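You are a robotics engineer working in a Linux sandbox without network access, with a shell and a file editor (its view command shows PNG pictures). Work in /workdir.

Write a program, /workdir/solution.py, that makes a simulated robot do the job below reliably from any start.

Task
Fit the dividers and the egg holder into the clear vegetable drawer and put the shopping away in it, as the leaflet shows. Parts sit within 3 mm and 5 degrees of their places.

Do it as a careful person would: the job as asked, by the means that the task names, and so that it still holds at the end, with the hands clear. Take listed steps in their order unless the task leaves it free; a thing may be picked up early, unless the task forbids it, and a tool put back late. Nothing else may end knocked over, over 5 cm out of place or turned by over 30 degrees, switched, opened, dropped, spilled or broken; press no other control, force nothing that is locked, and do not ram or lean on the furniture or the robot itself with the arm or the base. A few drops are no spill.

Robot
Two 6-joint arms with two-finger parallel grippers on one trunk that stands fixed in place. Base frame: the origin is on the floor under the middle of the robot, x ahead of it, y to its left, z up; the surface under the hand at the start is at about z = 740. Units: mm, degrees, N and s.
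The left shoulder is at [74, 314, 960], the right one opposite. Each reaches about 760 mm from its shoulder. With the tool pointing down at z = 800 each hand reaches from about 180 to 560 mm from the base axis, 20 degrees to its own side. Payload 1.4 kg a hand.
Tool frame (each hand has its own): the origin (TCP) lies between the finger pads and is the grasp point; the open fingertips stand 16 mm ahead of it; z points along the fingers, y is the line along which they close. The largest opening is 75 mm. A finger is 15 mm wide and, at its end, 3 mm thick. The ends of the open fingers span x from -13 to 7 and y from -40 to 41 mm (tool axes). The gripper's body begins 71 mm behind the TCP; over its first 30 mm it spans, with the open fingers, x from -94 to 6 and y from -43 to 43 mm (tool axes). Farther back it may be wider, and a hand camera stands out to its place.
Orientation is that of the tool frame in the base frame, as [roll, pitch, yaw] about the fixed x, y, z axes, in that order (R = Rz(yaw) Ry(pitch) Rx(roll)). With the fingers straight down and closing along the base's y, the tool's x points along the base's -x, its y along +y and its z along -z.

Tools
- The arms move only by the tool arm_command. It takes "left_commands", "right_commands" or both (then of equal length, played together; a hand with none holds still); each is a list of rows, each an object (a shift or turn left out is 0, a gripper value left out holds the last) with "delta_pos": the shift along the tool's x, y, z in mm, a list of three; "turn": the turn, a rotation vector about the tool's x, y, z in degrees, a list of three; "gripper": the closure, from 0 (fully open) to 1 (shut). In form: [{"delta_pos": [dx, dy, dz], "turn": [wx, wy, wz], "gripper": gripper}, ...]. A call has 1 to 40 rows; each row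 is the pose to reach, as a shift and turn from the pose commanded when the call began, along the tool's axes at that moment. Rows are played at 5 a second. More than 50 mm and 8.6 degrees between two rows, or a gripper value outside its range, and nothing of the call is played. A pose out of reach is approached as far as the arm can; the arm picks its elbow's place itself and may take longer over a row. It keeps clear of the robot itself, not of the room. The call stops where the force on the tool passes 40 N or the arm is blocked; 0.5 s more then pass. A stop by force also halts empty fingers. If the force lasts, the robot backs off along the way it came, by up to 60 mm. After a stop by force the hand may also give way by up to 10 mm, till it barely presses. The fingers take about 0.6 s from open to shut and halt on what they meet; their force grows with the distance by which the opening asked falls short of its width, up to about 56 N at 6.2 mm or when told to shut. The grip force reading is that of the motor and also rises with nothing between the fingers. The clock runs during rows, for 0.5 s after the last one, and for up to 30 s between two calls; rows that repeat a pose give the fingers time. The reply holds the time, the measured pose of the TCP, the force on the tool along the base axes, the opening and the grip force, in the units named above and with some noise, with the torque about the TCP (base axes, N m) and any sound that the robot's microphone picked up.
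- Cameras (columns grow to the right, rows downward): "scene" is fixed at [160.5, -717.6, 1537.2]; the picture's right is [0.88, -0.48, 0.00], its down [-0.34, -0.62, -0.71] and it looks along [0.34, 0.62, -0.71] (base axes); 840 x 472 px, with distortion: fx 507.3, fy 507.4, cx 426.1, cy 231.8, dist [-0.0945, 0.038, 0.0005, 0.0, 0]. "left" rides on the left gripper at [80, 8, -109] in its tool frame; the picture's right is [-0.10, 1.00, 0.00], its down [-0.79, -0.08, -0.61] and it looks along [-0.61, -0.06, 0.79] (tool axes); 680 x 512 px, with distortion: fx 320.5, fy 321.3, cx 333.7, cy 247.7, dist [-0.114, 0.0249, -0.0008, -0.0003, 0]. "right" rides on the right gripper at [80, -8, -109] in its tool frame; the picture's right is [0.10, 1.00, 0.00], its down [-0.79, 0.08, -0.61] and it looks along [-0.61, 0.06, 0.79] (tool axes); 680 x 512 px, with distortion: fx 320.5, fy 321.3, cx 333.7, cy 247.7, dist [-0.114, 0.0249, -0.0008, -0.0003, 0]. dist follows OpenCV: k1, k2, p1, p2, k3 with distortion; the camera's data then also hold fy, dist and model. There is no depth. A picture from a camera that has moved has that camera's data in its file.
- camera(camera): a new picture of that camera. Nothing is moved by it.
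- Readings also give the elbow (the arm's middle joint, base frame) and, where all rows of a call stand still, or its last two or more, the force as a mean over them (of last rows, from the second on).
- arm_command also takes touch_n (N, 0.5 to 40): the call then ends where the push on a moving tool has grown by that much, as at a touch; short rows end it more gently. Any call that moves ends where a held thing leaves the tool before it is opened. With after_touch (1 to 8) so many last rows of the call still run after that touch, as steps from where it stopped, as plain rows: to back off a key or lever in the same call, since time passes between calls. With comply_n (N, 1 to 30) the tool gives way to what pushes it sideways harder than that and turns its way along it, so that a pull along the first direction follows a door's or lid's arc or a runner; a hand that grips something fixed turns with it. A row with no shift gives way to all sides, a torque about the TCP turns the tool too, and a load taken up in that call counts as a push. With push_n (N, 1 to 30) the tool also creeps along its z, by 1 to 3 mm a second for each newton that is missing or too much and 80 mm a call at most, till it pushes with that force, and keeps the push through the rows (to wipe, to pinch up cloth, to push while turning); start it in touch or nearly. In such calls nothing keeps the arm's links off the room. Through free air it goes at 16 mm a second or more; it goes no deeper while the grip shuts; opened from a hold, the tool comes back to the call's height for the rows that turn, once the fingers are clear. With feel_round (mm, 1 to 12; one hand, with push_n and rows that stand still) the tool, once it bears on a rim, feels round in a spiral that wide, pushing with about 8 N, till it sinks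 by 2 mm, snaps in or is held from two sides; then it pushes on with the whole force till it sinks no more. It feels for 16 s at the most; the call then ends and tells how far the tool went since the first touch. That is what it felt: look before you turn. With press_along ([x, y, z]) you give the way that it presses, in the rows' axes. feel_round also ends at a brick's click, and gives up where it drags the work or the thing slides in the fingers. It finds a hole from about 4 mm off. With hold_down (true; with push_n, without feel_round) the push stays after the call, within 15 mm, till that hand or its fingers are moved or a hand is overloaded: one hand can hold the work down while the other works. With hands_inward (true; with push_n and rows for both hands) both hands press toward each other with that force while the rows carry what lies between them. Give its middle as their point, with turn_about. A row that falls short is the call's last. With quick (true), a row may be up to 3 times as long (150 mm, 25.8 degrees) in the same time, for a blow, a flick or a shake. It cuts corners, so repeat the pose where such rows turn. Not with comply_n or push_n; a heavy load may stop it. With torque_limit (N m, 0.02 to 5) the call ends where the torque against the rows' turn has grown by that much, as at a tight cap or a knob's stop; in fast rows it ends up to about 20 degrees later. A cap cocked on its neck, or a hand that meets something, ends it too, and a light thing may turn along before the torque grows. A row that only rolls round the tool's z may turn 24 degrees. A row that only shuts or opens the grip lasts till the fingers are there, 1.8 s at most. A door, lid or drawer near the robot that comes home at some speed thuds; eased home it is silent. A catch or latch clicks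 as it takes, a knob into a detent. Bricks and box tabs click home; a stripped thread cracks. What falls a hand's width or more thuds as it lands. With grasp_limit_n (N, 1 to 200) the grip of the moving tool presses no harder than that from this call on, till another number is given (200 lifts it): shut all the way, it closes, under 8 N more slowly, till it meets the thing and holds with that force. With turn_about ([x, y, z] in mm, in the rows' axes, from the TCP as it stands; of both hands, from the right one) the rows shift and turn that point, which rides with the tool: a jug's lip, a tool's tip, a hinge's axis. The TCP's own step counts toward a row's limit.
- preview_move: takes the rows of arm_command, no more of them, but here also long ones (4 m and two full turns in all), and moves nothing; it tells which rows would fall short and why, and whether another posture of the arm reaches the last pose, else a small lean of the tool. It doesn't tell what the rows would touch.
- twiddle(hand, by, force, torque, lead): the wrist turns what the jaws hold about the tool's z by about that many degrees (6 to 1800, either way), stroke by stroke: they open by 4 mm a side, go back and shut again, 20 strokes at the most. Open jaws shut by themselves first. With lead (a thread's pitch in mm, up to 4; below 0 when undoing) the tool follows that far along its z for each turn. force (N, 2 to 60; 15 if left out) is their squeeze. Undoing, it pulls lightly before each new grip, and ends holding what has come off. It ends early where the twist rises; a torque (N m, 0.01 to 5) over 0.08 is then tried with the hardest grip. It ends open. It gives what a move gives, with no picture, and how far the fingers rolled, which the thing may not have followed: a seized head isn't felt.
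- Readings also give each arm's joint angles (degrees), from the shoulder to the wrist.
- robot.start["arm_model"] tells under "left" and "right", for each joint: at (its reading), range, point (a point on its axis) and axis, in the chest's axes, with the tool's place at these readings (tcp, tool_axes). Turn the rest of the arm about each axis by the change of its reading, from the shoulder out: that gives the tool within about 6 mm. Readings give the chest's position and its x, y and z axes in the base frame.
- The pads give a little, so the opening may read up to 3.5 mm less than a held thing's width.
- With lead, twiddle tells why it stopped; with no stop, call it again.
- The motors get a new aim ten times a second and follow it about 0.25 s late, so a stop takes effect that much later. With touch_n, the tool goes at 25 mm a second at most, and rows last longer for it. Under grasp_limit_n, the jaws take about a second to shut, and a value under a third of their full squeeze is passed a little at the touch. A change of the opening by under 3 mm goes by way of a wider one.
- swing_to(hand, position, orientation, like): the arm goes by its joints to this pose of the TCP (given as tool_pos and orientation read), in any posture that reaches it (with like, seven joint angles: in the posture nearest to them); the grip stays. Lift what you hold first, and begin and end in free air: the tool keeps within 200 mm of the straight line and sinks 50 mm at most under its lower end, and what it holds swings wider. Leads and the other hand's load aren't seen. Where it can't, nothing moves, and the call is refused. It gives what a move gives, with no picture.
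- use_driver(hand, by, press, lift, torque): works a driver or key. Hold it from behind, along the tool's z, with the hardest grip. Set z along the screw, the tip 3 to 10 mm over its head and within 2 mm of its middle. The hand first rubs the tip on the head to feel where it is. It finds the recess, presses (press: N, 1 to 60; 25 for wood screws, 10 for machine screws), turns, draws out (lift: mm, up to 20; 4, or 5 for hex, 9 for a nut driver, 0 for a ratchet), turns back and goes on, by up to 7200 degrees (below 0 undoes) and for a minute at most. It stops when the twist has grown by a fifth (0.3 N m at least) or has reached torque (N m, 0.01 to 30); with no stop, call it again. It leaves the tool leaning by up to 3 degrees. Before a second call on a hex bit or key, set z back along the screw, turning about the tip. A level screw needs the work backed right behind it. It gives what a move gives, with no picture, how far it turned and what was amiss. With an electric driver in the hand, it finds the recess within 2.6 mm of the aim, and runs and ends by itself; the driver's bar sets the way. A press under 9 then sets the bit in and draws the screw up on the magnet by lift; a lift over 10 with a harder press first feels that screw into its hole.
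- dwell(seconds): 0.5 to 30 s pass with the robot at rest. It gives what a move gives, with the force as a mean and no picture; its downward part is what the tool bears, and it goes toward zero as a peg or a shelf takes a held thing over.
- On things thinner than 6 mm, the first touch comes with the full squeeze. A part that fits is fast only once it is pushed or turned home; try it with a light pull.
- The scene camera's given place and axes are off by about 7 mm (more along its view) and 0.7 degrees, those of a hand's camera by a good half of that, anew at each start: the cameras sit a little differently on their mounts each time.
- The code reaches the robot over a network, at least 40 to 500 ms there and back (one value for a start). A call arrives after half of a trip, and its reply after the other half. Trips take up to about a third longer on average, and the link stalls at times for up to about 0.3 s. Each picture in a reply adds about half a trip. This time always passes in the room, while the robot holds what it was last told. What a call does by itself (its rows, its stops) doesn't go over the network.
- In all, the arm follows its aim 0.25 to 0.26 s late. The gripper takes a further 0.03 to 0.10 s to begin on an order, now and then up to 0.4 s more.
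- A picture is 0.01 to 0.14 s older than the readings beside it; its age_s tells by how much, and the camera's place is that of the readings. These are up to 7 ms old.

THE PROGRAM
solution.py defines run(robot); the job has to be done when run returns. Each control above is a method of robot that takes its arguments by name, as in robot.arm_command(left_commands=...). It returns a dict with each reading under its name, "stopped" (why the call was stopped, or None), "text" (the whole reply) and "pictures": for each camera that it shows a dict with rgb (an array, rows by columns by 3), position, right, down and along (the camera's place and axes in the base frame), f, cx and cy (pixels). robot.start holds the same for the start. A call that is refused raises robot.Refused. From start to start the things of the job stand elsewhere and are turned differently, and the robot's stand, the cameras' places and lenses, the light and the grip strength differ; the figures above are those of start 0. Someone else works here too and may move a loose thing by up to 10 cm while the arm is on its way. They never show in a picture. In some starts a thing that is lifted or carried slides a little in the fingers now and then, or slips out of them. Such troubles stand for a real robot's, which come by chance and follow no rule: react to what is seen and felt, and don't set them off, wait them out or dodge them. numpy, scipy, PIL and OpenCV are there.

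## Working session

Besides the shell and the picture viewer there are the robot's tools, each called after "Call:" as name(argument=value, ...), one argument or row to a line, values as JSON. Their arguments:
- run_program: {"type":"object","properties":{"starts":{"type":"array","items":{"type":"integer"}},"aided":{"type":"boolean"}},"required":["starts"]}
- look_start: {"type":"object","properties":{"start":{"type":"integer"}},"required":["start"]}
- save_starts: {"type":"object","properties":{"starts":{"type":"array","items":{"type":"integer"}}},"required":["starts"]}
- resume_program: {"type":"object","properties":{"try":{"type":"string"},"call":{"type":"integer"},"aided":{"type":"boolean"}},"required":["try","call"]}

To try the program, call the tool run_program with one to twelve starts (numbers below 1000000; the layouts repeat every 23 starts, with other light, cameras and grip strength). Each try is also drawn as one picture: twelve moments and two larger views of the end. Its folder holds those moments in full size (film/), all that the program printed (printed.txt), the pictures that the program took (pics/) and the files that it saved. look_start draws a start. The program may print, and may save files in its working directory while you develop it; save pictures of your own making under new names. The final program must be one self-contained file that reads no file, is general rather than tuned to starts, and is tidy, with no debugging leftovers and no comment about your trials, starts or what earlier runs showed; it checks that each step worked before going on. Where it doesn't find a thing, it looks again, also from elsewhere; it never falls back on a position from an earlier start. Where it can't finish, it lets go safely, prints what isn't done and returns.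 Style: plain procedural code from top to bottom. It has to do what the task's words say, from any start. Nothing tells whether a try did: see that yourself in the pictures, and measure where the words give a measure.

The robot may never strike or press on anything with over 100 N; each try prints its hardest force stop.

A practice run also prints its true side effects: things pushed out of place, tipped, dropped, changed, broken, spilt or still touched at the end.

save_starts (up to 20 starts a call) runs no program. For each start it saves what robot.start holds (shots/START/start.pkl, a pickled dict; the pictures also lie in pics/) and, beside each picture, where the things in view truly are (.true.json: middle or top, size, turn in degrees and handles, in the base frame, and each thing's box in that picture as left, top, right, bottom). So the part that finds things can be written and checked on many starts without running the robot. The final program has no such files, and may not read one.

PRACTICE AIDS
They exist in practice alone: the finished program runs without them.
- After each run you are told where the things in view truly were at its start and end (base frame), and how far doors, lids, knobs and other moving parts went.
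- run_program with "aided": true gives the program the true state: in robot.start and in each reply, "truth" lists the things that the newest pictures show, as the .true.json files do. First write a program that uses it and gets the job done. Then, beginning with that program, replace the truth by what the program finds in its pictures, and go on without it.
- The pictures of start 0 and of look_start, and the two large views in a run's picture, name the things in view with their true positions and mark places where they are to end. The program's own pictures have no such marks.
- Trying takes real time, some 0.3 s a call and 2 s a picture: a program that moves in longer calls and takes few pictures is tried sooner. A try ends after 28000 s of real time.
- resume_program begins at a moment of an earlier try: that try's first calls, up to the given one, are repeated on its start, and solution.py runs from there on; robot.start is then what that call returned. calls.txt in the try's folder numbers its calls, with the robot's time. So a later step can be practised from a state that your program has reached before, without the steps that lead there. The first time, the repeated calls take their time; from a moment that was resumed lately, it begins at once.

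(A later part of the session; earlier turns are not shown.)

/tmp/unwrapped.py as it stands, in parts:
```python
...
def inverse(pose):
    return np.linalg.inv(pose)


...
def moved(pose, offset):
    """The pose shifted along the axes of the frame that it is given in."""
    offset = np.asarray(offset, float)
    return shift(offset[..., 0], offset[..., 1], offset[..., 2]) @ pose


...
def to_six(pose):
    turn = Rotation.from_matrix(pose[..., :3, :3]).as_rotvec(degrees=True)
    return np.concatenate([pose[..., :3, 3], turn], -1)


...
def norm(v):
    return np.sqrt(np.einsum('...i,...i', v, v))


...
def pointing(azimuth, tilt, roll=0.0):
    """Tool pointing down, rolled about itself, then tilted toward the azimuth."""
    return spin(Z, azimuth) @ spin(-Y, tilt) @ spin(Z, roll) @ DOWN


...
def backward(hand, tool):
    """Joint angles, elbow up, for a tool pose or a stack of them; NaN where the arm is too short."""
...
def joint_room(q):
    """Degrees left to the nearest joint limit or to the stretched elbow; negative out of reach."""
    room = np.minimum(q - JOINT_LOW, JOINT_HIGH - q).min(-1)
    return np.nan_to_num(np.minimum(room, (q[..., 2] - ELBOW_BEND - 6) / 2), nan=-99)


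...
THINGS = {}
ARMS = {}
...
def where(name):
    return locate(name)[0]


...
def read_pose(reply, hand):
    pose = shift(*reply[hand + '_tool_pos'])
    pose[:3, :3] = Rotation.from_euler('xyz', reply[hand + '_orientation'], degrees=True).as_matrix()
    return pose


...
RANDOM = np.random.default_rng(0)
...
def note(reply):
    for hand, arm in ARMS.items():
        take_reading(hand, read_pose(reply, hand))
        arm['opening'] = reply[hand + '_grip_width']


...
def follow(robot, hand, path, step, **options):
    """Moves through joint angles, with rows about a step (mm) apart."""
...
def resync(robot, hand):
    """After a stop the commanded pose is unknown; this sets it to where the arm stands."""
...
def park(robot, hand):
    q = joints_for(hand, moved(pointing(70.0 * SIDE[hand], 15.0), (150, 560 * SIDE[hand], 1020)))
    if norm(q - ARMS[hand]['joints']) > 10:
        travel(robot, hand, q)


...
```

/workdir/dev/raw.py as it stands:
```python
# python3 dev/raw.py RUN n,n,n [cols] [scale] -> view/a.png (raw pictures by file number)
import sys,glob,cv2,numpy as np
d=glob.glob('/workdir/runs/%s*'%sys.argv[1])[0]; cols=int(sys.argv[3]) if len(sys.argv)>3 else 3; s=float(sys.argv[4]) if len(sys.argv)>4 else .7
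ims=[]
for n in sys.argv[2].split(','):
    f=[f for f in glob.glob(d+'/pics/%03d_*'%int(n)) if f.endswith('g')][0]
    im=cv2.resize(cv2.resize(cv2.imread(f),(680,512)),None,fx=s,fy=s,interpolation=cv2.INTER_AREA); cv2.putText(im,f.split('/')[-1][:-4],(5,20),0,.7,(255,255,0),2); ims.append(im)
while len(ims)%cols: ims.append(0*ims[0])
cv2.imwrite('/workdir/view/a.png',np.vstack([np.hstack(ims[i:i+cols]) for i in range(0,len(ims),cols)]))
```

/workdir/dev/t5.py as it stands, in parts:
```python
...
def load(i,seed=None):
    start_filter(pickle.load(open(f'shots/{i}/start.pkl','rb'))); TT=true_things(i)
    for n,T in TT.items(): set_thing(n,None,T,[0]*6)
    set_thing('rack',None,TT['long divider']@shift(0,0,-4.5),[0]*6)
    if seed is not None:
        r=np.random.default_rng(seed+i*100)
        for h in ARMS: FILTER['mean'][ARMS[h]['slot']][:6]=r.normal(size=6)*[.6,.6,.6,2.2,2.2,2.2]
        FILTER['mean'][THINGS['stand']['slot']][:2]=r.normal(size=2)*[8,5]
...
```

```bash
cd /workdir; cat dev/src/50_plan.py
```

```text
# ---------------------------------------------------------------- planning

def grip_style(spots, depths, leans, force, mass, zone=None):
    """spots: where the fingers may close on it (x, z), how wide it is there, and the cost of that.
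    depths: how far ahead of the tool's origin they may touch it. leans: of the closing line.
    zone: how far from its middle, and between which heights, it may be pinched if it is hard to reach."""
    return dict(spots=np.array(spots, float), depths=depths, leans=leans, force=force, mass=mass, zone=zone)


GRIPS = {
    'long divider': grip_style([(x, 60, 4, (x / 40) ** 2) for x in span(-120, 120, 10)], [0, 4], [0], 200, 0.1),
    'short divider': grip_style([(x, 59, 4, (x / 12) ** 2) for x in span(-24, 24, 8)], [0, 5, 10], [0], 200, 0.02),
    'cross divider': grip_style([(x, 58, 4, (x / 20) ** 2) for x in span(-45, 45, 15)], [0, 5], [0], 200, 0.04),
    'egg holder': grip_style([(x, 42, 3.4, (x / 8) ** 2) for x in (0, -7, 7)] + [(x, 45, 3.4, 6) for x in (-16, -13, 13, 16)],
                             [0, 4, 8, 12], [0], 200, 0.03, (14, 38, 46)),
    'egg': grip_style([(0, 25, 43, 0), (-3, 30, 43, 4), (-7, 35, 43, 14)], [2, 6, 9], span(-18, 18, 6), 6, 0.06, (0, 22, 31)),
    'mandarin': grip_style([(0, 21, 52, 0), (0, 26, 52, 0.5), (0, 29, 52, 3)], [2, 8], span(-14, 14, 7), 6, 0.08, (0, 17, 19)),
    'rice cake': grip_style([(x, 21, 50, (x / 12) ** 2) for x in (0, -12, 12)], [2, 6, 10], [0], 6, 0.22, (48, 15, 24)),
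    'radish': grip_style([(x, 25, 52, ((x - 3) / 12) ** 2) for x in (3, -9, 15)], [2, 6, 10], [0, -12, 12], 20, 0.3, (60, 22, 28)),
    'bottle': grip_style([(0, 42, 38.4, 0), (0, 47, 38.4, 1)], [2, 6, 10], [0], 15, 0.08, (0, 25, 47)),
}
HAND_OVER_OPENING = 22.0


def turns_of(name):
    """The turns about its z that leave a thing looking the same, as a column of poses."""
    return spin(Z, np.arange(0, 360, THINGS[name]['kind']['period'] or 10.0))[:, None]


def is_toppled(name):
    return sort_of(name) in TOPPLES and slant(where(name)) > 35


def grasps_of(name):
    """Ways to hold a thing: tool poses in its frame, by turn and style, with each style's width and cost."""
    grip, period = GRIPS[sort_of(name)], THINGS[name]['kind']['period']
    tilts = span(-120, 140, 5) if is_toppled(name) else span(-45, 70, 5)
    spot, depth, lean, tilt, turn = grid(range(len(grip['spots'])), grip['depths'], grip['leans'], tilts, [0, 180] if period == 360 else [0])
    x, z, width, cost = grip['spots'][spot.astype(int)].T
    styles = shift(x, 0, z) @ spin(Z, turn) @ spin(X, lean) @ spin(-Y, tilt) @ DOWN @ shift(2, 0, -depth)
    cost = cost + (depth / 7) ** 2 + (lean / 14) ** 2 + ((tilt - 10) / 40) ** 2
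    aloft = shift(0, 0, 2 * TABLE_Z)
    solids = THINGS[name]['kind']['solids']
    itself = aloft @ shift(*solids[:, :3].T), solids
    for across in np.unique(width):
        shut, ajar = (clearance(aloft @ styles[width == across], hand_balls(across + gap), itself) for gap in (2, 14))
        cost[width == across] += np.where(shut > 0.5, tight(ajar), np.inf)
    able = np.isfinite(cost)
    return turns_of(name) @ styles[able], width[able], cost[able]


def obstacles(*leave_out):
    return room_solids([name for name in shaped_things()
                        if name not in leave_out and THINGS[name]['parent'] not in ARMS])


def clearance(poses, balls, solids, enough=12.0):
    """For each pose of a set of balls: how far they stay from the table and the solids."""
    if len(poses) > 1 and len(poses) * balls.shape[-2] > 60000:
        halves = zip(np.array_split(poses, 2), np.array_split(balls, 2) if balls.ndim == 3 else [balls] * 2)
        return np.concatenate([clearance(*half, solids, enough) for half in halves])
    points = carry(poses, balls[..., :3])
    radii = np.broadcast_to(balls[..., 3], points.shape[:2])
    least = np.minimum((points[..., 2] - radii).min(1) - TABLE_Z, enough)
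    owner, points, radii = np.indices(radii.shape)[0].ravel(), points.reshape(-1, 3), radii.ravel()
    order = np.argsort(points[:, 2] - radii)
    owner, points, radii = owner[order], points[order], radii[order]
    lowest, middle, half = points[:, 2] - radii, (points.max(0) + points.min(0)) / 2, np.ptp(points, axis=0) / 2
    for pose, row in zip(*solids):
        extent = abs(pose[:3, :3]) @ row[3:6] + enough
        if (abs(pose[:3, 3] - middle) < half + extent + radii.max()).all():
            near = np.flatnonzero(abs(points[:np.searchsorted(lowest, pose[2, 3] + extent[2]), 0] - pose[0, 3])
                                  < extent[0] + radii.max())
            near = near[abs(points[near, 1] - pose[1, 3]) < extent[1] + radii[near]]
            np.minimum.at(least, owner[near], solid_distance(row, (points[near] - pose[:3, 3]) @ pose[:3, :3]) - radii[near])
    return least


def thing_balls(name, spacing=6):
    edges = THINGS[name]['kind']['edges']
    cells = np.unique(edges[:, :3] // spacing, axis=0, return_index=True)[1]
    return np.c_[edges[cells, :3], np.zeros(len(cells))]


def tight(room):
    """The cost of having only so many millimetres, or degrees of a joint, to spare."""
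    return np.where(room > 0.3, 14 * np.exp(-np.maximum(room, 0) / 1.6), np.inf)


def cramped(room):
    """The same, but it keeps on growing where there is no room."""
    return 14 * np.exp(-np.maximum(room, 0) / 1.6) - 9 * np.minimum(room, 0)


def near_edge(points):
    """Which points lie outside that part of the table on which things were seen to stand."""
    return FILTER['table'].find_simplex(points[..., :2]) < 0


def finger_way(tool):
    """The way up that slides the open fingers along what is between them."""
    closing = tool[..., :3, 1]
    return unit(Z - closing[..., 2:] * closing)


def level_above(name, pose):
    """The height at which a thing's underside is clear of all that is near this pose."""
    poses, rows = obstacles(name, 'leaflet')
    near = solid_distance(rows, carry(inverse(poses), pose[None, :3, 3])[:, 0]) < THINGS[name]['kind']['size'] + 70
    return max((poses[near, 2, 3] + rows[near, 5]).max(initial=0) + 8, pose[2, 3] + 45)


def hand_cost(hand, tools, openings, solids, lift, limit):
    """What it costs to have the hand at each pose and to lift it from there; infinite from the limit on."""
    cost = np.full(len(tools), np.inf)
    able = np.flatnonzero(joint_room(backward(hand, tools)) > -8)
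    room = [joint_room(joints_for(hand, moved(tools[able], up * Z))) for up in (0, lift[able, None])]
    cost[able] = tight(np.minimum(*room) / 1.5)
    for opening in np.unique(openings):
        balls = hand_balls(opening)
        for some in (balls[::7], balls):
            able = np.flatnonzero((cost < limit) & (openings == opening))
            if len(able):
                extra = tight(clearance(tools[able], some, solids))
                cost[able] += extra if some is balls else np.where(cost[able] + extra < limit[able], 0, np.inf)
    return np.where(cost < limit, cost, np.inf)


def plan_release(name, hand, held, widths, costs, goals, limit):
    """The cheapest goal, turn and style in which to let go of a thing, as their numbers, with the cost."""
    releases = where(goals['parent']) @ goals['releases']
    able = np.argsort(costs)[:min((costs < limit).sum(), 2000000 // len(held) // max(len(releases), 1))]
    before = goals['costs'][:, None, None] + np.zeros((len(held), 1)) + costs[able]
    order, around, best = np.argsort(before, None), obstacles(name), None
    level = level_above(name, where(goals['parent']) @ goals['rests'][0])
    for start in range(0, len(order), 4000):
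        some = order[start:start + 4000]
        some = some[before.flat[some] < limit]
        if len(some) == 0:
            break
        goal, turn, style = np.unravel_index(some, before.shape)
        style = able[style]
        total = before.flat[some] + hand_cost(hand, releases[goal] @ held[turn, style], widths[style] + 4, around,
                                              level - releases[goal, 2, 3], limit - before.flat[some])
        k = np.argmin(total)
        if total[k] < limit:
            limit, best = total[k], (goal[k], turn[k], style[k])
    return best, limit


def plan_move(name, goals, limit):
    """The cheapest way for either hand to take a thing to one of the goals, or None."""
    held, widths, costs = grasps_of(name)
    pose, plan = where(name), None
    tools = (pose @ held).reshape(-1, 4, 4)
    lift = np.full(len(tools), level_above(name, pose) - pose[2, 3])
    for hand in sorted(ARMS, key=lambda hand: norm(SHOULDER[hand] - pose[:3, 3])):
        picks = hand_cost(hand, tools, np.tile(widths + 8, len(held)), obstacles(name), lift,
                          np.tile(limit - costs, len(held))).reshape(held.shape[:2])
        best, limit = plan_release(name, hand, held, widths, picks.min(0) + costs, goals, limit)
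        if best:
            style = best[2]
            plan = dict(hand=hand, grasp=held[np.argmin(picks[:, style]), style], width=widths[style], cost=limit)
            DEBUG(plan.update(best=best, held=held[best[1:]], parts=(costs[style], picks[:, style].min(), goals['costs'][best[0]])))
    return plan


def least_cost(name, goals):
    """What putting a thing at one of the goals would cost if it could be taken in any way."""
    limit, grasps = 40, grasps_of(name)
    for hand in ARMS:
        limit = plan_release(name, hand, *grasps, goals, limit)[1]
    return limit


def slim_hand(hand, opening):
    """The hand's balls with just its own camera's cube, for when every millimetre counts."""
    cube = carry(THINGS[hand + ' camera']['base'], np.stack(grid([-9, 0, 9], [-9, 0, 9], [-21, -12, -3]), -1))
    return np.vstack([hand_balls(opening)[:-12], np.c_[cube, np.ones(len(cube))]])


def plan_pinch(name, hand):
    """Searches, by ever finer random tries, for a way to pinch a thing that is hard to reach."""
    grip, pose, solids = GRIPS[sort_of(name)], where(name), obstacles()
    (aside, lowest, highest), width, leans = grip['zone'], grip['spots'][0, 2], 2.1 * max(grip['leans'])
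    lengthy = bool(THINGS[name]['kind']['period'])
    opening = min(width + 10 + 15 * lengthy, FULL_OPEN)
    low, high = np.array([[-180, -leans, -10, -aside, lowest, -8, 0], [180, leans, 70, aside, highest, 9, 27]])
    if is_toppled(name):
        low[2], high[2] = -120, 140
    tries = RANDOM.uniform(low, high, (30000, 7))
    for scatter in 0.07 * 0.7 ** np.arange(10):
        turn, lean, tilt, x, z, near, depth = tries.T
        grasps = shift(x, 0, z) @ spin(Z, turn) @ spin(X, lean) @ spin(-Y, tilt) @ DOWN @ shift(-near, 0, -depth)
        beyond = np.array([near - FINGER_NEAR, depth - FINGER[-1, 0]])
        off_pad = norm(np.maximum(beyond, 0).T) + np.minimum(beyond.max(0), 0)
        askew = lengthy * abs((turn + 90) % 180 - 90)
        unsafe = 9 * np.exp(off_pad / 4.5) + (askew / 15) ** 2 + (x / 22) ** 2
        cost = unsafe + (lean / 16) ** 2 + cramped(joint_room(joints_for(hand, pose @ grasps)) / 1.2)
        some = np.argsort(cost)[:max(500, len(tries) // 10)]
        tools, balls = pose @ grasps[some], slim_hand(hand, opening)
        room = np.array([clearance(moved(tools, up * finger_way(tools)), balls, solids) for up in (0, 6, 15, 30)])
        cost = cost[some] + cramped(room.min(0)) + 20 * (room < 0.5).sum(0)
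        best = some[np.argsort(cost)[:30]]
        plan = dict(hand=hand, grasp=grasps[best[0]], width=width, opening=opening, cost=cost.min(), askew=askew[best[0]])
        DEBUG(plan.update(values=tries[best[0]], off_pad=off_pad[best[0]], parts=[unsafe[best[0]]]))
        spread = (high - low) * scatter * (0.4, 1, 1, 1, 2, 2, 2)
        drawn = tries[RANDOM.choice(best, 700)] + RANDOM.normal(size=(700, 7)) * spread
        tries = np.vstack([tries[best], np.c_[drawn[:, 0], drawn.clip(low, high)[:, 1:]]])
    return plan


def plan_edge_grip(name, hand):
    """The cheapest way to take a fallen divider by its upper and lower edges.
    The fingertips may touch what it lies on."""
    pose = where(name)
    turn, aside, tilt, depth = grid([0, 180], [12, 6, 18], span(-50, 50, 5), span(7, 14, 1))
    face = middle_of(name) @ spin(X, -90.0 * np.sign(pose[2, 1]))
    grasps = face @ spin(Z, turn) @ shift(aside) @ spin(-Y, tilt) @ DOWN @ shift(2, 0, -depth)
    none = np.zeros(len(grasps))
    cost = hand_cost(hand, moved(pose @ grasps, 3 * Z), none + FULL_OPEN, obstacles(name), none + 60, none + 40)
    cost += 1.5 * (depth - 7) + (tilt / 15) ** 2 + abs(aside - 12) / 6
    DEBUG('   edge grip', hand, cost.min(), depth[np.argmin(cost)], tilt[np.argmin(cost)], aside[np.argmin(cost)])
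    return dict(hand=hand, grasp=grasps[np.argmin(cost)], width=70, opening=FULL_OPEN, force=15, cost=cost.min())


def as_solids(balls):
    return shift(*balls[:, :3].T), np.c_[0 * balls[:, :3], balls[:, 3:].repeat(5, 1)]


def plan_hand_over(giver, goals):
    """Where in the air the other hand can take a divider by its top for one of the goals: the divider's
    pose and that hand's grasp, or None."""
    taker, name = OTHER[giver], ARMS[giver]['holds']
    (held, widths, costs), given, aloft = grasps_of(name), relative(giver, name), shift(0, 0, 2 * TABLE_Z)
    balls = hand_balls(FULL_OPEN)
    in_the_way = as_solids(np.c_[carry(aloft @ given, balls[:, :3]), balls[:, 3]])
    room = clearance(aloft @ held.reshape(-1, 4, 4), hand_balls(HAND_OVER_OPENING), in_the_way, 20)
    picks = tight(room / 2 - 2).reshape(held.shape[:2])
    best = plan_release(name, taker, held, widths, picks.min(0) + costs, goals, 50)[0]
    if best is None:
        return None
    turn = RANDOM.integers(len(held), size=20000)
    grasps, poses = held[turn, best[2]], shift(*RANDOM.uniform((280, -150, 900), (480, 150, 1050), (len(turn), 3)).T)
    yaw, pitch, roll = RANDOM.uniform((0, -40, -90), (360, 40, 90), (len(turn), 3)).T
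    poses = poses @ spin(Z, yaw) @ spin(Y, pitch) @ spin(X, roll)
    givers, takers = (np.array([joints_for(hand, poses @ away @ grasp) for away in (np.eye(4), shift(*way))])
                      for hand, grasp, way in ((giver, given, -70 * given[:3, 2]), (taker, grasps, 70 * Z)))
    cost = tight(joint_room(givers).min(0) / 5) + tight(joint_room(takers).min(0) / 5)
    cost += picks[turn, best[2]] + poses[:, 2, 3] / 100
    for k in np.argsort(cost)[:min(np.isfinite(cost).sum(), 100)]:
        pairs = [(giver, givers[:, k], arm_balls(taker, takers[0, k])),
                 (taker, takers[:, k], arm_balls(giver, givers[0, k]))]
        if min(free_room(*pair).min() for pair in pairs) > 20:
            DEBUG('   hand over at', poses[k, :3, 3], 'top', poses[k, :3, 2], 'grasp', grasps[k, :3, 3], 'given', given[:3, 3], 'pick %.1f' % picks[turn[k], best[2]], givers[0, k].round(), takers[0, k].round())
            return poses[k], grasps[k]
    return None


def plan_slide(name, hand):
    """Where the hand should slide the thing that it pinches, to have it nearer and turned lengthwise."""
    tool, held, period = where(hand), relative(name, hand), THINGS[name]['kind']['period']
    inward = np.degrees(np.arctan2(*(SHOULDER[hand] - tool[:3, 3])[1::-1]))
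    aside, length, turn = grid(span(-75, 75, 15), span(20, 160, 20), span(-45, 45, 15) if period else [0])
    offsets, cost = length[:, None] * spin(Z, inward + aside)[:, :3, 0], abs(turn) / 30
    for share in span(0.125, 1, 0.125):
        tools = moved(spin(Z, share * turn) @ moved(tool, -tool[:3, 3]), tool[:3, 3] + share * offsets + 4 * Z)
        room = np.minimum(clearance(tools, slim_hand(hand, ARMS[hand]['opening'] + 8), obstacles(name)),
                          clearance(moved(tools @ held, 6 * Z), thing_balls(name), obstacles(name)))
        cost = cost + cramped(room - 2) + cramped(joint_room(joints_for(hand, tools)) + 4)
    ends = tools @ held
    radial = (ends[:, :3, 3] - SHOULDER[hand]) * (1, 1, 0)
    crosswise = bool(period) * abs((unit(radial) * ends[:, :3, 1]).sum(1))
    return tools[np.argmin(cost + norm(radial) / 10 + 8 * crosswise + 20 * near_edge(ends[:, :3, 3]))]


def raised(hand, tool, offset):
    """The tool's pose shifted; where the arm is too short for that, it is also tipped a little outward."""
    outward = unit((tool[:3, 3] - SHOULDER[hand]) * (1, 1, 0))
    tools = moved(spin(np.cross(outward, Z), span(0, 16, 1)) @ moved(tool, -tool[:3, 3]), tool[:3, 3] + offset)
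    return tools[np.argmax(joint_room(joints_for(hand, tools)) > 0.8)]


def best_opening(name, tool, width, least):
    """The opening that leaves the fingers as much room outside as inside."""
    gaps = span(least, min(FULL_OPEN - width, 24), 1.5)
    room = np.array([clearance(tool[None], hand_balls(width + gap)[:-len(BODY_BALLS)], obstacles(name))[0] for gap in gaps])
    return width + gaps[np.argmax(np.minimum(room + 1, gaps / 2) + gaps / 100)]


def robot_balls(hand, q=None):
    """A whole arm and its hand as balls in the base frame, for one posture or a stack."""
    q = ARMS[hand]['joints'] if q is None else q
    balls = hand_balls(ARMS[hand]['opening'])
    balls = np.vstack([balls[:-len(BODY_BALLS):8] + (0, 0, 0, 4), BODY_BALLS[:-12:2] + (0, 0, 0, 3), BODY_BALLS[-12:]])
    held = ARMS[hand]['holds']
    if held:
        carried = thing_balls(held)[::2]
        balls = np.vstack([balls, np.c_[carry(inverse(where(hand)) @ where(held), carried[:, :3]), carried[:, 3] + 2]])
    points = carry(true_tool(hand, q), balls[:, :3])
    return np.concatenate([np.concatenate([points, np.broadcast_to(balls[:, 3:], points.shape[:-1] + (1,))], -1),
                           arm_balls(hand, q)], -2)


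def free_room(hand, q, others):
    """For a stack of postures: the room to the table, the things and other balls (the other arm)."""
    balls = robot_balls(hand, q)
    room = clearance(np.tile(np.eye(4), (len(q), 1, 1)), balls, obstacles(), 40)
    for other in others[::2]:
        room = np.minimum(room, (norm(balls[..., :3] - other[:3]) - balls[..., 3]).min(1) - other[3] - 15)
    return room


def between(hand, start, end, step):
    """Joint angles after start up to end, with the tool moving at most step mm and step / 5 degrees."""
    tools = forward(hand, np.linspace(start, end, 11))
    six = to_six(inverse(tools[:-1]) @ tools[1:])
    longest = 10 * max(norm(six[:, :3]).max(), 5 * norm(six[:, 3:]).max())
    return np.linspace(start, end, int(longest / step) + 2)[1:]


def ways_up(hand, q):
    """The posture itself and postures above it, some drawn toward the shoulder."""
    tool = true_tool(hand, q)
    inward = unit((SHOULDER[hand] - tool[:3, 3]) * (1, 1, 0))
    up, back = grid([40, 90, 150, 220], [0, 40, 100, 180])
    raised = joints_for(hand, moved(tool, up[:, None] * Z + back[:, None] * inward))
    return np.vstack([q, raised[joint_room(raised) > 2]])


def route(hand, end):
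    """Joint angles to pass on a short free way to a posture; None where there is none."""
    start, others = ARMS[hand]['joints'], robot_balls(OTHER[hand])
    ends = true_tool(hand, np.array([start, end]))[:, :3, 3]
    at_ends = free_room(hand, np.array([start, end]), others)
    checked = {}

    def shortfall(a, b):
        if (key := (a.tobytes(), b.tobytes())) not in checked:
            q = between(hand, a, b, 15)
            wanted = (np.minimum(at_ends, 10) - 2 + 0.25 * norm(true_tool(hand, q)[:, None, :3, 3] - ends)).min(1)
            checked[key] = (np.minimum(wanted, 25) - free_room(hand, q, others)).max()
        return checked[key]

    paths = [np.array([start, a, b, end]) for a in ways_up(hand, start) for b in ways_up(hand, end)]
    paths.sort(key=lambda path: norm(np.diff(path, axis=0) * (1, 1, 1, 0.5, 0.3, 0.2)).sum())
    for slack in (0, 6):
        for path in paths:
            if all(shortfall(path[k], path[k + 1]) <= slack for k in (0, 2, 1)):
                return path[1:]
    return None


def viewpoint(hand, point, distance, others, turn=0.0, roll=0.0, face=None, axis=None):
    """A posture from which the hand's camera sees a point from about that far, or None.
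    turn: how far to the side of the line from the shoulder it should look.
    roll: of the hand about the line of sight, which takes the camera farther out.
    face: the normal of a plate that it should not see edge on. axis: of a thing that it should not see end on."""
    radial = np.degrees(np.arctan2(*(point - SHOULDER[hand])[1::-1]))
    far, steep, aside = grid(distance * np.array([0.85, 1, 1.2, 1.45, 1.8]), span(6, 62, 8), span(-75, 75, 15))
    camera = (inverse(where(hand)) @ where(hand + ' camera'))[:3, 3]
    sights = pointing(radial + aside, steep, roll * SIDE[hand])
    eyes = point - far[:, None] * sights[:, :3, 2]
    q = joints_for(hand, moved(sights @ spin(Y, 17.0) @ shift(*-camera), eyes))
    cost = 8 * abs(np.log(far / distance)) + ((steep - 28) / 20) ** 2 + ((aside - turn) / 40) ** 2
    cost += tight(joint_room(q) / 3 - 1)
    if face is not None:
        cost += 20 * np.maximum(0.55 - abs(unit(eyes - point) @ face), 0)
    if axis is not None:
        cost += 30 * np.maximum(abs(unit(eyes - point) @ axis) - 0.4, 0)
    best = np.argsort(cost)[:250]
    best = best[np.isfinite(cost[best])]
    if len(best) == 0:
        return None
    sight = unit(eyes[best] - point)
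    blocked = clearance(np.eye(4)[None].repeat(len(best), 0), np.concatenate(
        [point + sight[:, None] * span(45, 150, 3)[:, None], np.zeros((len(best), 36, 1))], -1), obstacles()) < 0
    cost = cost[best] + 3 * blocked + tight(free_room(hand, q[best], others) / 3 - 6)
    return q[best[np.argmin(cost)]] if np.isfinite(cost.min()) else None
```

```bash
cd /workdir; python3 dev/raw.py 035_start228 619,622,628,630,640,645,650,654,669,673,679,683,790,794,801,806 4 0.55
```

```text
(no output)
```

View /workdir/view/a.png

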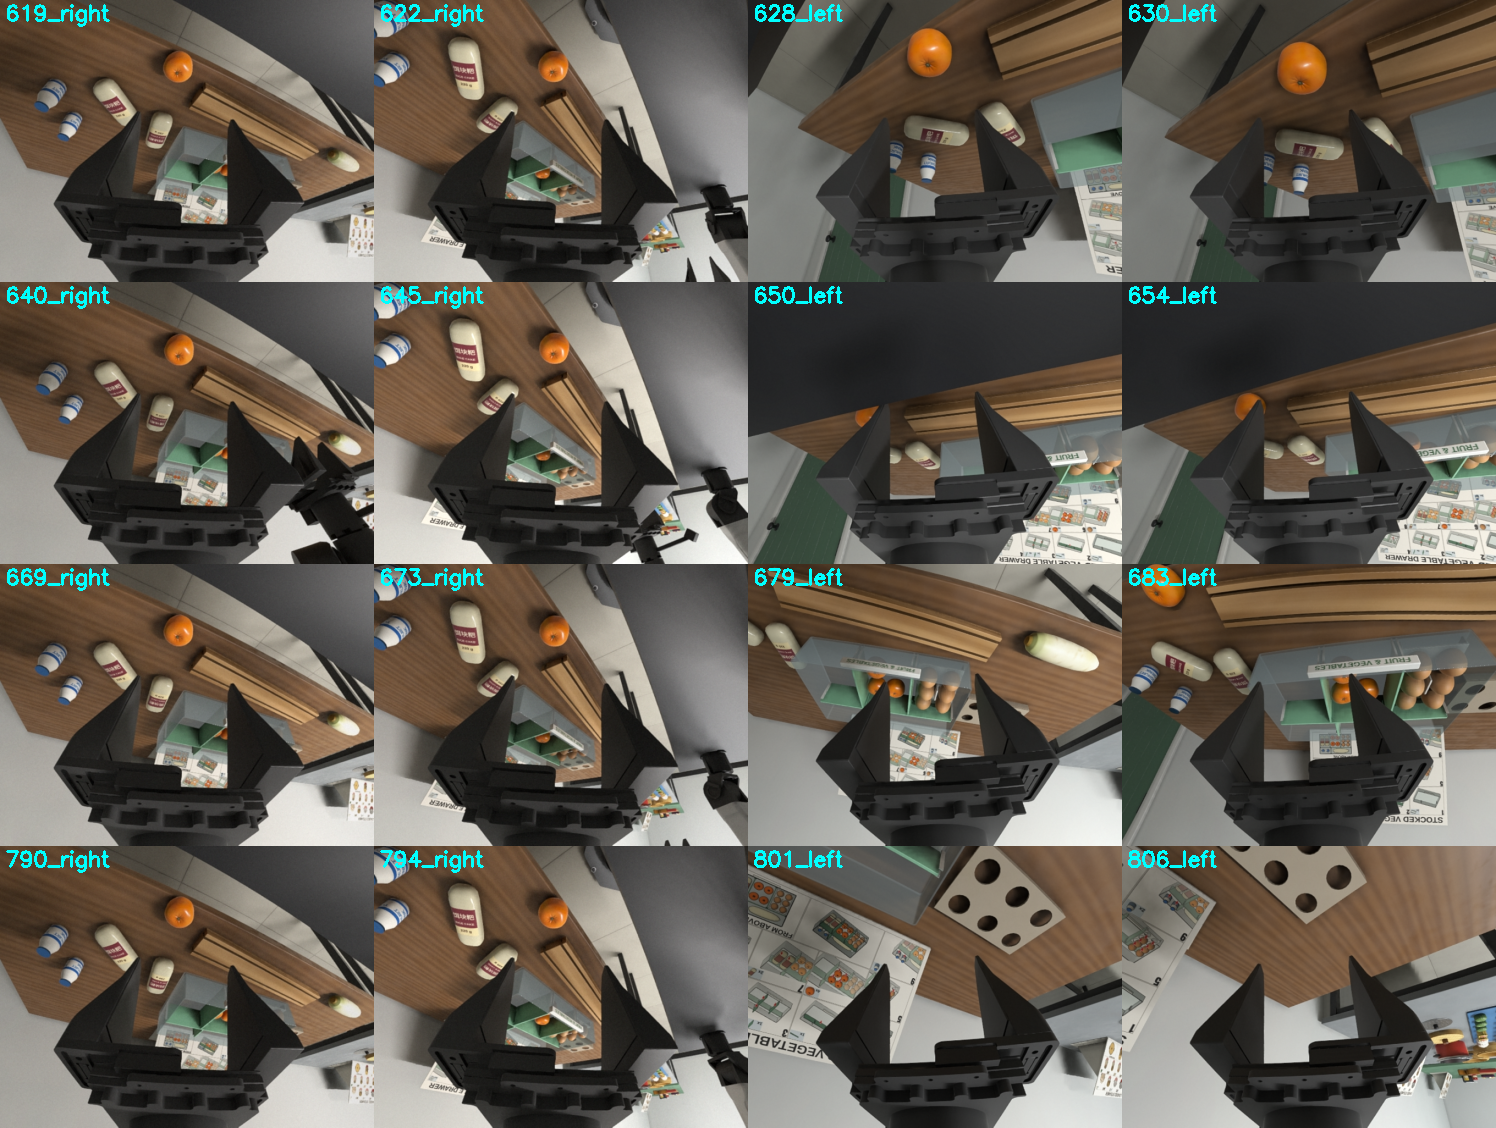

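```bash
cd /workdir; sed -n 95,260p dev/src/10_geometry.py; cat dev/build.py; cat dev/x_base.py | head -40
```

```text
    return np.linspace(low, high, int(np.ceil(abs(high - low) / step)) + 1)


# ---------------------------------------------------------------- the arms

SIDE = {'left': 1, 'right': -1}
OTHER = {'left': 'right', 'right': 'left'}
JOINT_LOW = np.array([-148, -88, 2, -88, 2, -118.0])
JOINT_HIGH = np.array([173, 118, 175, 88, 178, 118.0])
SHOULDER = {hand: np.array([60.0, 300 * side, 960]) for hand, side in SIDE.items()}
UPPER_ARM, FOREARM = 264.0, np.hypot(245, 60)
ELBOW_BEND = np.degrees(np.arctan2(60, 245))
DOWN = spin(Y, 180.0)
FLANGE = shift(-44, 0, -166.3) @ DOWN
FULL_OPEN = 75.0


def pointing(azimuth, tilt, roll=0.0):
    """Tool pointing down, rolled about itself, then tilted toward the azimuth."""
    return spin(Z, azimuth) @ spin(-Y, tilt) @ spin(Z, roll) @ DOWN


def arm_links(hand, q):
    """The frames of the six joints and of the tool, and each joint's axis in its own frame."""
    side = SIDE[hand]
    axes = [-side * Z, Y, Y, Y, side * X, side * Z]
    offsets = [SHOULDER[hand], (20, 0, 0), (0, 0, UPPER_ARM), (245, 0, 60), (0, 0, -74), (0, 0, 0)]
    angles = q - np.array([0, 0, 90, 90, 90, 0])
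    links = [np.eye(4)]
    for k in range(6):
        links.append(links[-1] @ shift(*offsets[k]) @ spin(axes[k], angles[..., k]))
    return links[1:] + [links[-1] @ FLANGE], axes


def forward(hand, q):
    return arm_links(hand, q)[0][-1]


def backward(hand, tool):
    """Joint angles, elbow up, for a tool pose or a stack of them; NaN where the arm is too short."""
    side = SIDE[hand]
    wrist = tool @ inverse(FLANGE)
    arm = wrist[..., :3, 3] - SHOULDER[hand]
    swing = np.degrees(np.arctan2(arm[..., 1], arm[..., 0]))
    turn = spin(Z, -swing) @ wrist
    pitch = np.arctan2(turn[..., 0, 2], turn[..., 2, 2])
    sideways = -np.arcsin(np.clip(turn[..., 1, 2], -1, 1))
    roll = np.arctan2(turn[..., 1, 0], turn[..., 1, 1])
    out = np.hypot(arm[..., 0], arm[..., 1]) - 20 + 74 * np.sin(pitch)
    up = arm[..., 2] + 74 * np.cos(pitch)
    cosine = (out ** 2 + up ** 2 - UPPER_ARM ** 2 - FOREARM ** 2) / (2 * UPPER_ARM * FOREARM)
    bend = np.arccos(np.where(abs(cosine) < 1, cosine, np.nan))
    lift = np.arctan2(out, up) - np.arctan2(FOREARM * np.sin(bend), UPPER_ARM + FOREARM * np.cos(bend))
    lift, elbow, pitch = np.degrees(lift), np.degrees(bend) + ELBOW_BEND, np.degrees(pitch)
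    return np.stack([-side * swing, lift, elbow, pitch - lift - elbow + 180,
                     90 + side * np.degrees(sideways), side * np.degrees(roll)], -1)


def joint_room(q):
    """Degrees left to the nearest joint limit or to the stretched elbow; negative out of reach."""
    room = np.minimum(q - JOINT_LOW, JOINT_HIGH - q).min(-1)
    return np.nan_to_num(np.minimum(room, (q[..., 2] - ELBOW_BEND - 6) / 2), nan=-99)


def gravity_torque(hand, q, load):
    """Rough torque (N m) that the arm's own weight and a load (kg) put on each joint."""
    links, axes = arm_links(hand, q)
    at = [link[..., :3, 3] for link in links]
    masses = [(1, 1.2, (at[1] + at[2]) / 2), (2, 1.0, (at[2] + at[3]) / 2), (3, 0.45, (at[3] + at[4]) / 2),
              (4, 0.4, at[4]), (5, 0.6, at[4] - 70 * links[5][..., :3, 2]), (5, load, at[6])]
    torque = []
    for k in range(6):
        lever = sum(mass * (centre - at[k]) for link, mass, centre in masses if link >= k)
        torque.append((np.cross(lever, -9.81e-3 * Z) * (links[k][..., :3, :3] @ axes[k])).sum(-1))
    return np.stack(torque, -1)


import glob,sys,re
parts=[open(f).read().rstrip('\n')+'\n' for f in sorted(glob.glob('/workdir/dev/src/*.py'))]
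src='\n\n'.join(parts)
if 'final' in sys.argv:
    src=src.replace(",\n                DEBUG=(edges, outward, at, normal, scale, offset, close[best], rate))",")")
    src=''.join(l for l in src.splitlines(True) if 'DEBUG' not in l)
    open('/tmp/unwrapped.py','w').write(src); exec(open('/workdir/dev/wrap.py').read()); src=wrap(src)
else:
    src+='\n\n'+open('/workdir/dev/debug.py').read()
    for f in sys.argv[1:]: src+='\n\n'+open(f).read()
open('/workdir/solution.py','w').write(src); compile(src,'solution.py','exec'); print(len(src.splitlines()),'lines')
def x_state(run,k):
    import glob
    L=_pickle.load(open(glob.glob('/workdir/runs/%s*/log.pkl'%run)[0],'rb')); s=L['views'][k]['state']
    THINGS.clear(); ARMS.clear()
    FILTER.update(table=Delaunay(s['table']) if s.get('table') is not None and s['table'].shape[1]==2 else None,mean=s['mean'].copy(),cov=s['cov'].astype(float))
    for h,a in s['arms'].items(): ARMS[h]=a
    for n,t in s['things'].items(): THINGS[n]=dict(t,kind=KINDS['fingers'] if 'fingers' in n else KINDS.get(sort_of(n)))
```

```bash
cd /workdir; python3 - <<'E'
import json,glob,numpy as np
for n in (603,609,611,628,630,650,654,679,683,707,711,737,741,770,773,801,806):
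    j=json.load(open(glob.glob('runs/035_start228/pics/%03d_left.json'%n)[0]))
    print(n,np.round(j['position']),np.round(j['along'],2),np.round(j['right'],2))
print(j.keys())
E
grep -l "short" runs/0[23]*/debug.txt 2>/dev/null | head -3; grep -h -o "fell short.\{0,200\}\|falls\? short.\{0,200\}\|clear of.\{0,100\}" runs/0*/debug.txt runs/0*/printed.txt | cut -c1-220 | sort | uniq -c | sort -rn | head; grep -n "def DEBUG_PLAY" -A22 dev/debug.py
```

```text
603 [506. 144. 910.] [-0.19 -0.89 -0.43] [ 0.98 -0.17 -0.07]
609 [ 184. -146.  932.] [ 0.68 -0.52 -0.52] [ 0.54  0.83 -0.11]
611 [ 181. -149.  897.] [ 0.68 -0.52 -0.52] [ 0.54  0.83 -0.11]
628 [ 186. -145.  948.] [ 0.68 -0.52 -0.52] [ 0.54  0.83 -0.12]
630 [ 184. -149.  916.] [ 0.68 -0.52 -0.52] [ 0.54  0.83 -0.12]
650 [ 82. -10. 942.] [ 0.74 -0.34 -0.58] [ 0.34  0.93 -0.12]
654 [100. -28. 938.] [ 0.74 -0.37 -0.56] [ 0.37  0.92 -0.12]
679 [ 162.  118. 1064.] [ 0.79  0.13 -0.6 ] [-0.24  0.97 -0.1 ]
683 [ 228.   14. 1006.] [ 0.8  -0.19 -0.57] [ 0.15  0.98 -0.12]
707 [ 241.  130. 1055.] [ 0.75  0.25 -0.61] [-0.38  0.92 -0.1 ]
711 [ 267.   66. 1010.] [ 0.81  0.01 -0.58] [-0.09  0.99 -0.1 ]
737 [ 288.   71. 1045.] [ 0.76  0.25 -0.6 ] [-0.4   0.91 -0.13]
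741 [ 298.  122. 1032.] [ 0.71  0.35 -0.61] [-0.52  0.85 -0.12]
770 [ 406.  -10. 1019.] [ 0.8   0.23 -0.55] [-0.37  0.92 -0.15]
773 [408. -14. 981.] [ 0.8   0.23 -0.55] [-0.37  0.92 -0.16]
801 [ 489.  198. 1031.] [ 0.73  0.41 -0.54] [-0.55  0.83 -0.11]
806 [ 496.  330. 1029.] [ 0.59  0.59 -0.55] [-0.75  0.66 -0.1 ]
dict_keys(['position', 'right', 'down', 'along', 'f', 'cx', 'cy', 'fy', 'dist', 'model', 'age_s'])
runs/020_start46/debug.txt
runs/020_start47/debug.txt
runs/020_start48/debug.txt
12:def DEBUG_PLAY(hand, tools, gripper, options, reply):
13-    _LOG['plays'].append(dict(hand=hand, tools=tools, gripper=gripper, options=options, reply={k: v for k, v in reply.items() if k not in ('pictures', 'truth')}))
14-    extra = [l for l in reply['text'].split('\n') if any(w in l.lower() for w in ('sound', 'thud', 'click', 'crack', 'short', 'heard'))]
15-    if reply['stopped'] or extra: DEBUG('   call', len(_LOG['plays']), 't', reply['time_s'], reply['stopped'], extra)
16-def DEBUG_MOVE(hand, path, step):
17-    a = ARMS[hand]
18-    _LOG['moves'].append(dict(hand=hand, path=np.array(path), step=step, q=a['joints'].copy(), aim=backward(hand, a['aim']), droop=a['droop'].copy(), load=a['load'], play=len(_LOG['plays'])))
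19-def DEBUG_VIEW(view, reply):
20-    view['number'] = len(_LOG['views'])
21-    _LOG['views'].append(dict(camera=view['camera'], picture={k: v for k, v in reply['pictures'][view['camera'].split()[0]].items() if k != 'rgb'}, truth=reply.get('truth'), state=_state(), play=len(_LOG['plays'])))
22-def DEBUG_FITS(view, fits, only=None):
23-    DEBUG('  v%s %s:' % (view.get('number'), view['camera'][0]), ' '.join('%s%s=%.2f/%.1f/%d' % ('' if f['good'] else '!', n[:3] + n[-1], f['support'], f['surprise'], f['count']) for n, f in fits.items() if not f['good'] or only is None or n in only))
24-def DEBUG_PLAN(name, goals, plan):
25-    DEBUG('>>', name, 'to', goals and (goals['parent'] or 'stopover'), plan['hand'], 'cost %.1f' % plan['cost'], np.round(plan.get('parts', 0), 1), 'at', where(name)[:2, 3].round(), 'grasp', plan['grasp'][:3, 3], 'tilt %.0f' % (180 - slant(plan['grasp'])), 'call', len(_LOG['plays']), 'view', len(_LOG['views']), *(['PINCH', plan['values'], 'off pad %.1f' % plan['off_pad']] if 'values' in plan else []))
26-def DEBUG_END():
27-    if 'drawer' in THINGS: DEBUG('END', {n: in_place(n) for n in THINGS if sort_of(n) in GRIPS and not in_place(n)}, {n: np.round(np.r_[relative(n, 'drawer')[:3, 3], heading(relative(n, 'drawer')), slant(where(n))], 1).tolist() for n in THINGS if sort_of(n) in GRIPS})
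28-    _LOG['end'] = _state(); _LOG['poses'] = {n: where(n) for n in THINGS}
29-    _pickle.dump(_LOG, open('log.pkl', 'wb')); import resource; print('cpu %.0f s, %.0f MB, calls %d, views %d' % (_time.process_time(), resource.getrusage(0).ru_maxrss / 1024, len(_LOG['plays']), len(_LOG['views'])))
30-
31-_run = run
32-def run(robot):
33-    try:
34-        _run(robot)
```

```bash
cd /workdir; cat > dev/t43.py <<'E'
# how far do readings end from the aim, over all logged plays without a stop; and what do texts say
import glob,pickle,re,collections,sys
import numpy as np
from scipy.spatial.transform import Rotation as Ro
lines=collections.Counter(); big=[]; alld=[]
for f in sorted(glob.glob('/workdir/runs/02[0-9]_*/log.pkl')+glob.glob('/workdir/runs/03[0-9]_*/log.pkl')):
    try: L=pickle.load(open(f,'rb'))
    except Exception as e: continue
    for k,p in enumerate(L['plays']):
        r=p['reply']; h=p['hand']
        for l in r['text'].split('\n'):
            if not re.match(r'(left|right|time|chest)[_ ]',l): lines[re.sub(r'[-\d.]+','#',l)[:150]]+=1
        if r['stopped']: continue
        T=p['tools'][-1]; d=np.linalg.norm(np.array(r[h+'_tool_pos'])-T[:3,3]); a=np.degrees((Ro.from_euler('xyz',r[h+'_orientation'],degrees=True).inv()*Ro.from_matrix(T[:3,:3])).magnitude())
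        alld.append((d,a))
        if d>30 or a>8: big.append((f.split('/')[-2],k,h,round(d),round(a),np.round(T[:3,3]).tolist()))
alld=np.array(alld); print(len(alld),np.percentile(alld,[50,90,99,99.9,99.99,100],axis=0).round(1))
print(len(big)); [print(b) for b in big[:25]]
for l,c in lines.most_common(25): print(c,l)
E
python3 dev/t43.py; sed -n '/^def arm_balls/,/^def [a-z_]*(/p' dev/src/*.py; sed -n '/^def take_reading/,/^def [a-z_]*(/p' dev/src/*.py;  sed -n '/^def joints_for/,/^def [a-z_]*(/p' dev/src/*.py
```

```text
24894 [[ 2.9  0.4]
 [ 6.7  0.9]
 [17.7  2.6]
 [30.   4.2]
 [47.2  6.1]
 [77.7  9.8]]
25
('020_start48', 293, 'left', 39, 5, [490.0, 92.0, 797.0])
('020_start48', 296, 'left', 33, 1, [490.0, 89.0, 800.0])
('020_start48', 297, 'left', 41, 2, [487.0, 86.0, 792.0])
('020_start48', 298, 'left', 47, 3, [486.0, 84.0, 786.0])
('020_start48', 301, 'left', 31, 2, [493.0, 82.0, 797.0])
('020_start48', 302, 'left', 42, 4, [493.0, 88.0, 786.0])
('020_start48', 303, 'left', 39, 5, [494.0, 93.0, 784.0])
('020_start52', 535, 'left', 44, 6, [558.0, 10.0, 776.0])
('020_start52', 536, 'left', 45, 6, [558.0, 10.0, 776.0])
('023_start71', 417, 'right', 30, 4, [305.0, 266.0, 844.0])
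('023_start91', 74, 'right', 34, 3, [635.0, -35.0, 834.0])
('025_start102', 58, 'right', 30, 2, [524.0, -124.0, 830.0])
('025_start99', 78, 'right', 32, 2, [587.0, -234.0, 826.0])
('026_start107', 403, 'left', 32, 5, [610.0, 38.0, 875.0])
('026_start107', 404, 'left', 32, 5, [611.0, 37.0, 877.0])
('026_start111', 125, 'left', 30, 3, [476.0, -16.0, 833.0])
('026_start111', 156, 'left', 33, 4, [470.0, -20.0, 831.0])
('029_start139', 40, 'left', 37, 5, [627.0, -33.0, 777.0])
('029_start139', 41, 'left', 48, 6, [623.0, -31.0, 767.0])
('029_start139', 42, 'left', 78, 10, [619.0, -28.0, 737.0])
('029_start139', 43, 'left', 73, 10, [620.0, -29.0, 743.0])
('029_start140', 425, 'right', 31, 5, [305.0, 264.0, 844.0])
('029_start144', 440, 'right', 31, 4, [327.0, 263.0, 846.0])
('029_start158', 501, 'right', 34, 5, [635.0, -75.0, 880.0])
('029_start158', 502, 'right', 31, 5, [635.0, -75.0, 878.0])
21 stopped in row # (right hand): the held thing left the tool; the commanded pose is now the measured one
10 stopped in row # (left hand): the held thing left the tool; the commanded pose is now the measured one
3 heard: thud
1 heard: crash
1 stopped in row # (right hand): the force on the tool changed by as much as was asked; the commanded pose now lies on the row's line, as far along as t
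def arm_balls(hand, q):
    """The arm's links as balls in the base frame; q may be a stack."""
    at = [link[..., :3, 3] for link in arm_links(hand, q)[0]]
    balls = []
    for start, end, radius, count in [(at[0] - 70 * Z, at[1], 50, 2), (at[1], at[2], 45, 7), (at[2], at[3], 48, 7),
                                      (at[3], at[4], 42, 3)]:
        for share in np.linspace(0, 1, count):
            centre = start + share * (end - start)
            balls.append(np.concatenate([centre, np.full(centre.shape[:-1] + (1,), radius)], -1))
    return np.stack(balls, -2)


# ---------------------------------------------------------------- the filter
# Its state is the error of each arm's readings and a small shift and turn of each thing. A thing
# hangs on a parent (nothing, a hand or another thing); the cameras are things without a shape.

FILTER = {}
THINGS = {}
ARMS = {}

# An arm's errors: joint offsets, sag per N m, and a part that changes with the posture.
OFFSET, SAG, PLAY = slice(0, 6), slice(6, 12), slice(12, 18)
PLAY_SD = np.array([0.07, 0.06, 0.06, 0.1, 0.1, 0.1])
ARM_SD = np.r_[0.8, 0.8, 0.8, 3, 3, 3, 0, 0.04, 0.07, 0.25, 0.3, 0, PLAY_SD]
USUAL_SAG = np.array([0, 0.06, 0, 0.55, 0.95, 0])
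PLAY_REACH = 25.0
# How far friction keeps each motor behind its aim, and backlash each joint behind its motor.
FRICTION_LAG = np.array([0.15, 0.41, 0.29, 0.22, 0.21, 0.23])
BACKLASH = np.array([0.1, 0.04, 0.03, 0.01, 0.08, 0.05])


def add_state(sd):
def take_reading(hand, tool):
    """Notes the joint angles that a reading of the tool's pose stands for."""
    arm = ARMS[hand]
    q = backward(hand, tool)
    if np.isfinite(q).all():
        advance_arm(hand, q - BACKLASH * np.clip(np.nan_to_num(backward(hand, arm['aim']) - q) / FRICTION_LAG, -1, 1))


def advance_arm(hand, q):
def joints_for(hand, tool):
    """Joint readings at which the tool truly has this pose (or these poses)."""
    true = backward(hand, inverse(arm_base(hand)) @ tool)
    return true - reading_error(hand, true - FILTER['mean'][ARMS[hand]['slot']][OFFSET])[0]


def take_reading(hand, tool):
```

```bash
cd /workdir; cat > dev/x_self.py <<'E'
def do_job(robot):
    import json, re
    j = json.load(open('/workdir/runs/035_start228/pics/611_left.json'))
    cam = np.eye(4); cam[:3, :3] = np.array([j['right'], j['down'], j['along']]).T; cam[:3, 3] = j['position']
    tool = cam @ inverse(THINGS['left camera']['base'])
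    print('tool', tool.round(2), backward('left', tool).round())
    park(robot, 'right')
    def show(reply):
        print('   ', [l[:400] for l in reply['text'].split('\n') if not re.match(r'(left|right|time|chest)[_ ]', l)], reply.get('stopped'), [k for k in reply if not re.match(r'(left|right|time|chest)[_ ]', k)])
    def rows_to(hand, tools):
        return [dict(delta_pos=six[:3].tolist(), turn=six[3:].tolist()) for six in to_six(inverse(ARMS[hand]['aim']) @ tools)]
    follow(robot, 'left', [backward('left', moved(tool, (80, 150, 150)))], 40)
    follow(robot, 'left', [backward('left', moved(tool, (0, 0, 40)))], 40)
    print('at', where('left')[:3, 3], ARMS['left']['aim'][:3, 3])
    tools = moved(tool, np.array([20, 0, -10, -20, -30])[:, None] * Z)
    show(robot.preview_move(left_commands=rows_to('left', tools)))
    for t in tools:
        reply = robot.arm_command(left_commands=rows_to('left', t[None]))
        ARMS['left']['aim'] = t
        print('aim', t[:3, 3].round(), 'got', reply['left_tool_pos'], reply['left_joint angles'], backward('left', t).round()); show(reply)
    reply = robot.arm_command(left_commands=rows_to('left', moved(t, np.array([20, 40, 60])[:, None] * Z)))
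    print('aim', t[:3, 3].round() + 60 * Z, 'got', reply['left_tool_pos']); show(reply)
    # survey of the self-collision limits
    ARMS['left']['aim'] = read_pose(reply, 'left'); note(reply); resync(robot, 'left')
    follow(robot, 'left', [backward('left', moved(tool, (80, 250, 200)))], 40)
    data = []
    t0 = _time.time()
    while len(data) < 260 and _time.time() - t0 < 150:
        pose = moved(pointing(RANDOM.uniform(-90, 0), RANDOM.uniform(-10, 55), RANDOM.uniform(-60, 60)), RANDOM.uniform((200, -330, 770), (400, 0, 900)))
        q = backward('left', pose)
        if not joint_room(q) > 2 or q[0] < 45: continue
        try:
            reply = robot.preview_move(left_commands=rows_to('left', pose[None]))
        except robot.Refused as e:
            print('refused', e); continue
        data.append((pose, q, reply['text']))
    _pickle.dump(data, open('self.pkl', 'wb'))
E
python3 dev/build.py dev/x_self.py; tail -12 dev/debug.py; head -12 dev/debug.py
```

```text
2631 lines
    _pickle.dump(_LOG, open('log.pkl', 'wb')); import resource; print('cpu %.0f s, %.0f MB, calls %d, views %d' % (_time.process_time(), resource.getrusage(0).ru_maxrss / 1024, len(_LOG['plays']), len(_LOG['views'])))

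_run = run
def run(robot):
    try:
        _run(robot)
    except Exception:
        import traceback; print(traceback.format_exc()[-900:]); DEBUG(traceback.format_exc())
    DEBUG_END()

def track_all(views):
    for view in views: DEBUG_FITS(view, track(view), [])
import pickle as _pickle, time as _time
np.set_printoptions(suppress=True, precision=2, linewidth=220)
_LOG = dict(moves=[], plays=[], views=[], notes=[])
def DEBUG(*a, **k):
    if a and a[0] is not None:
        if '__OFFLINE__' in globals(): print(*a, **k)
        else:
            with open('debug.txt', 'a') as f: print(*a, **k, file=f)
def _state():
    return dict(table=FILTER['table'].points[FILTER['table'].convex_hull.ravel()] if FILTER.get('table') else None, mean=FILTER['mean'].copy(), cov=FILTER['cov'].astype(np.float32), arms={h: {k: (v.copy() if hasattr(v, 'copy') else v) for k, v in a.items()} for h, a in ARMS.items()},
                things={n: {k: v for k, v in t.items() if k != 'kind'} for n, t in THINGS.items()})
def DEBUG_PLAY(hand, tools, gripper, options, reply):
```

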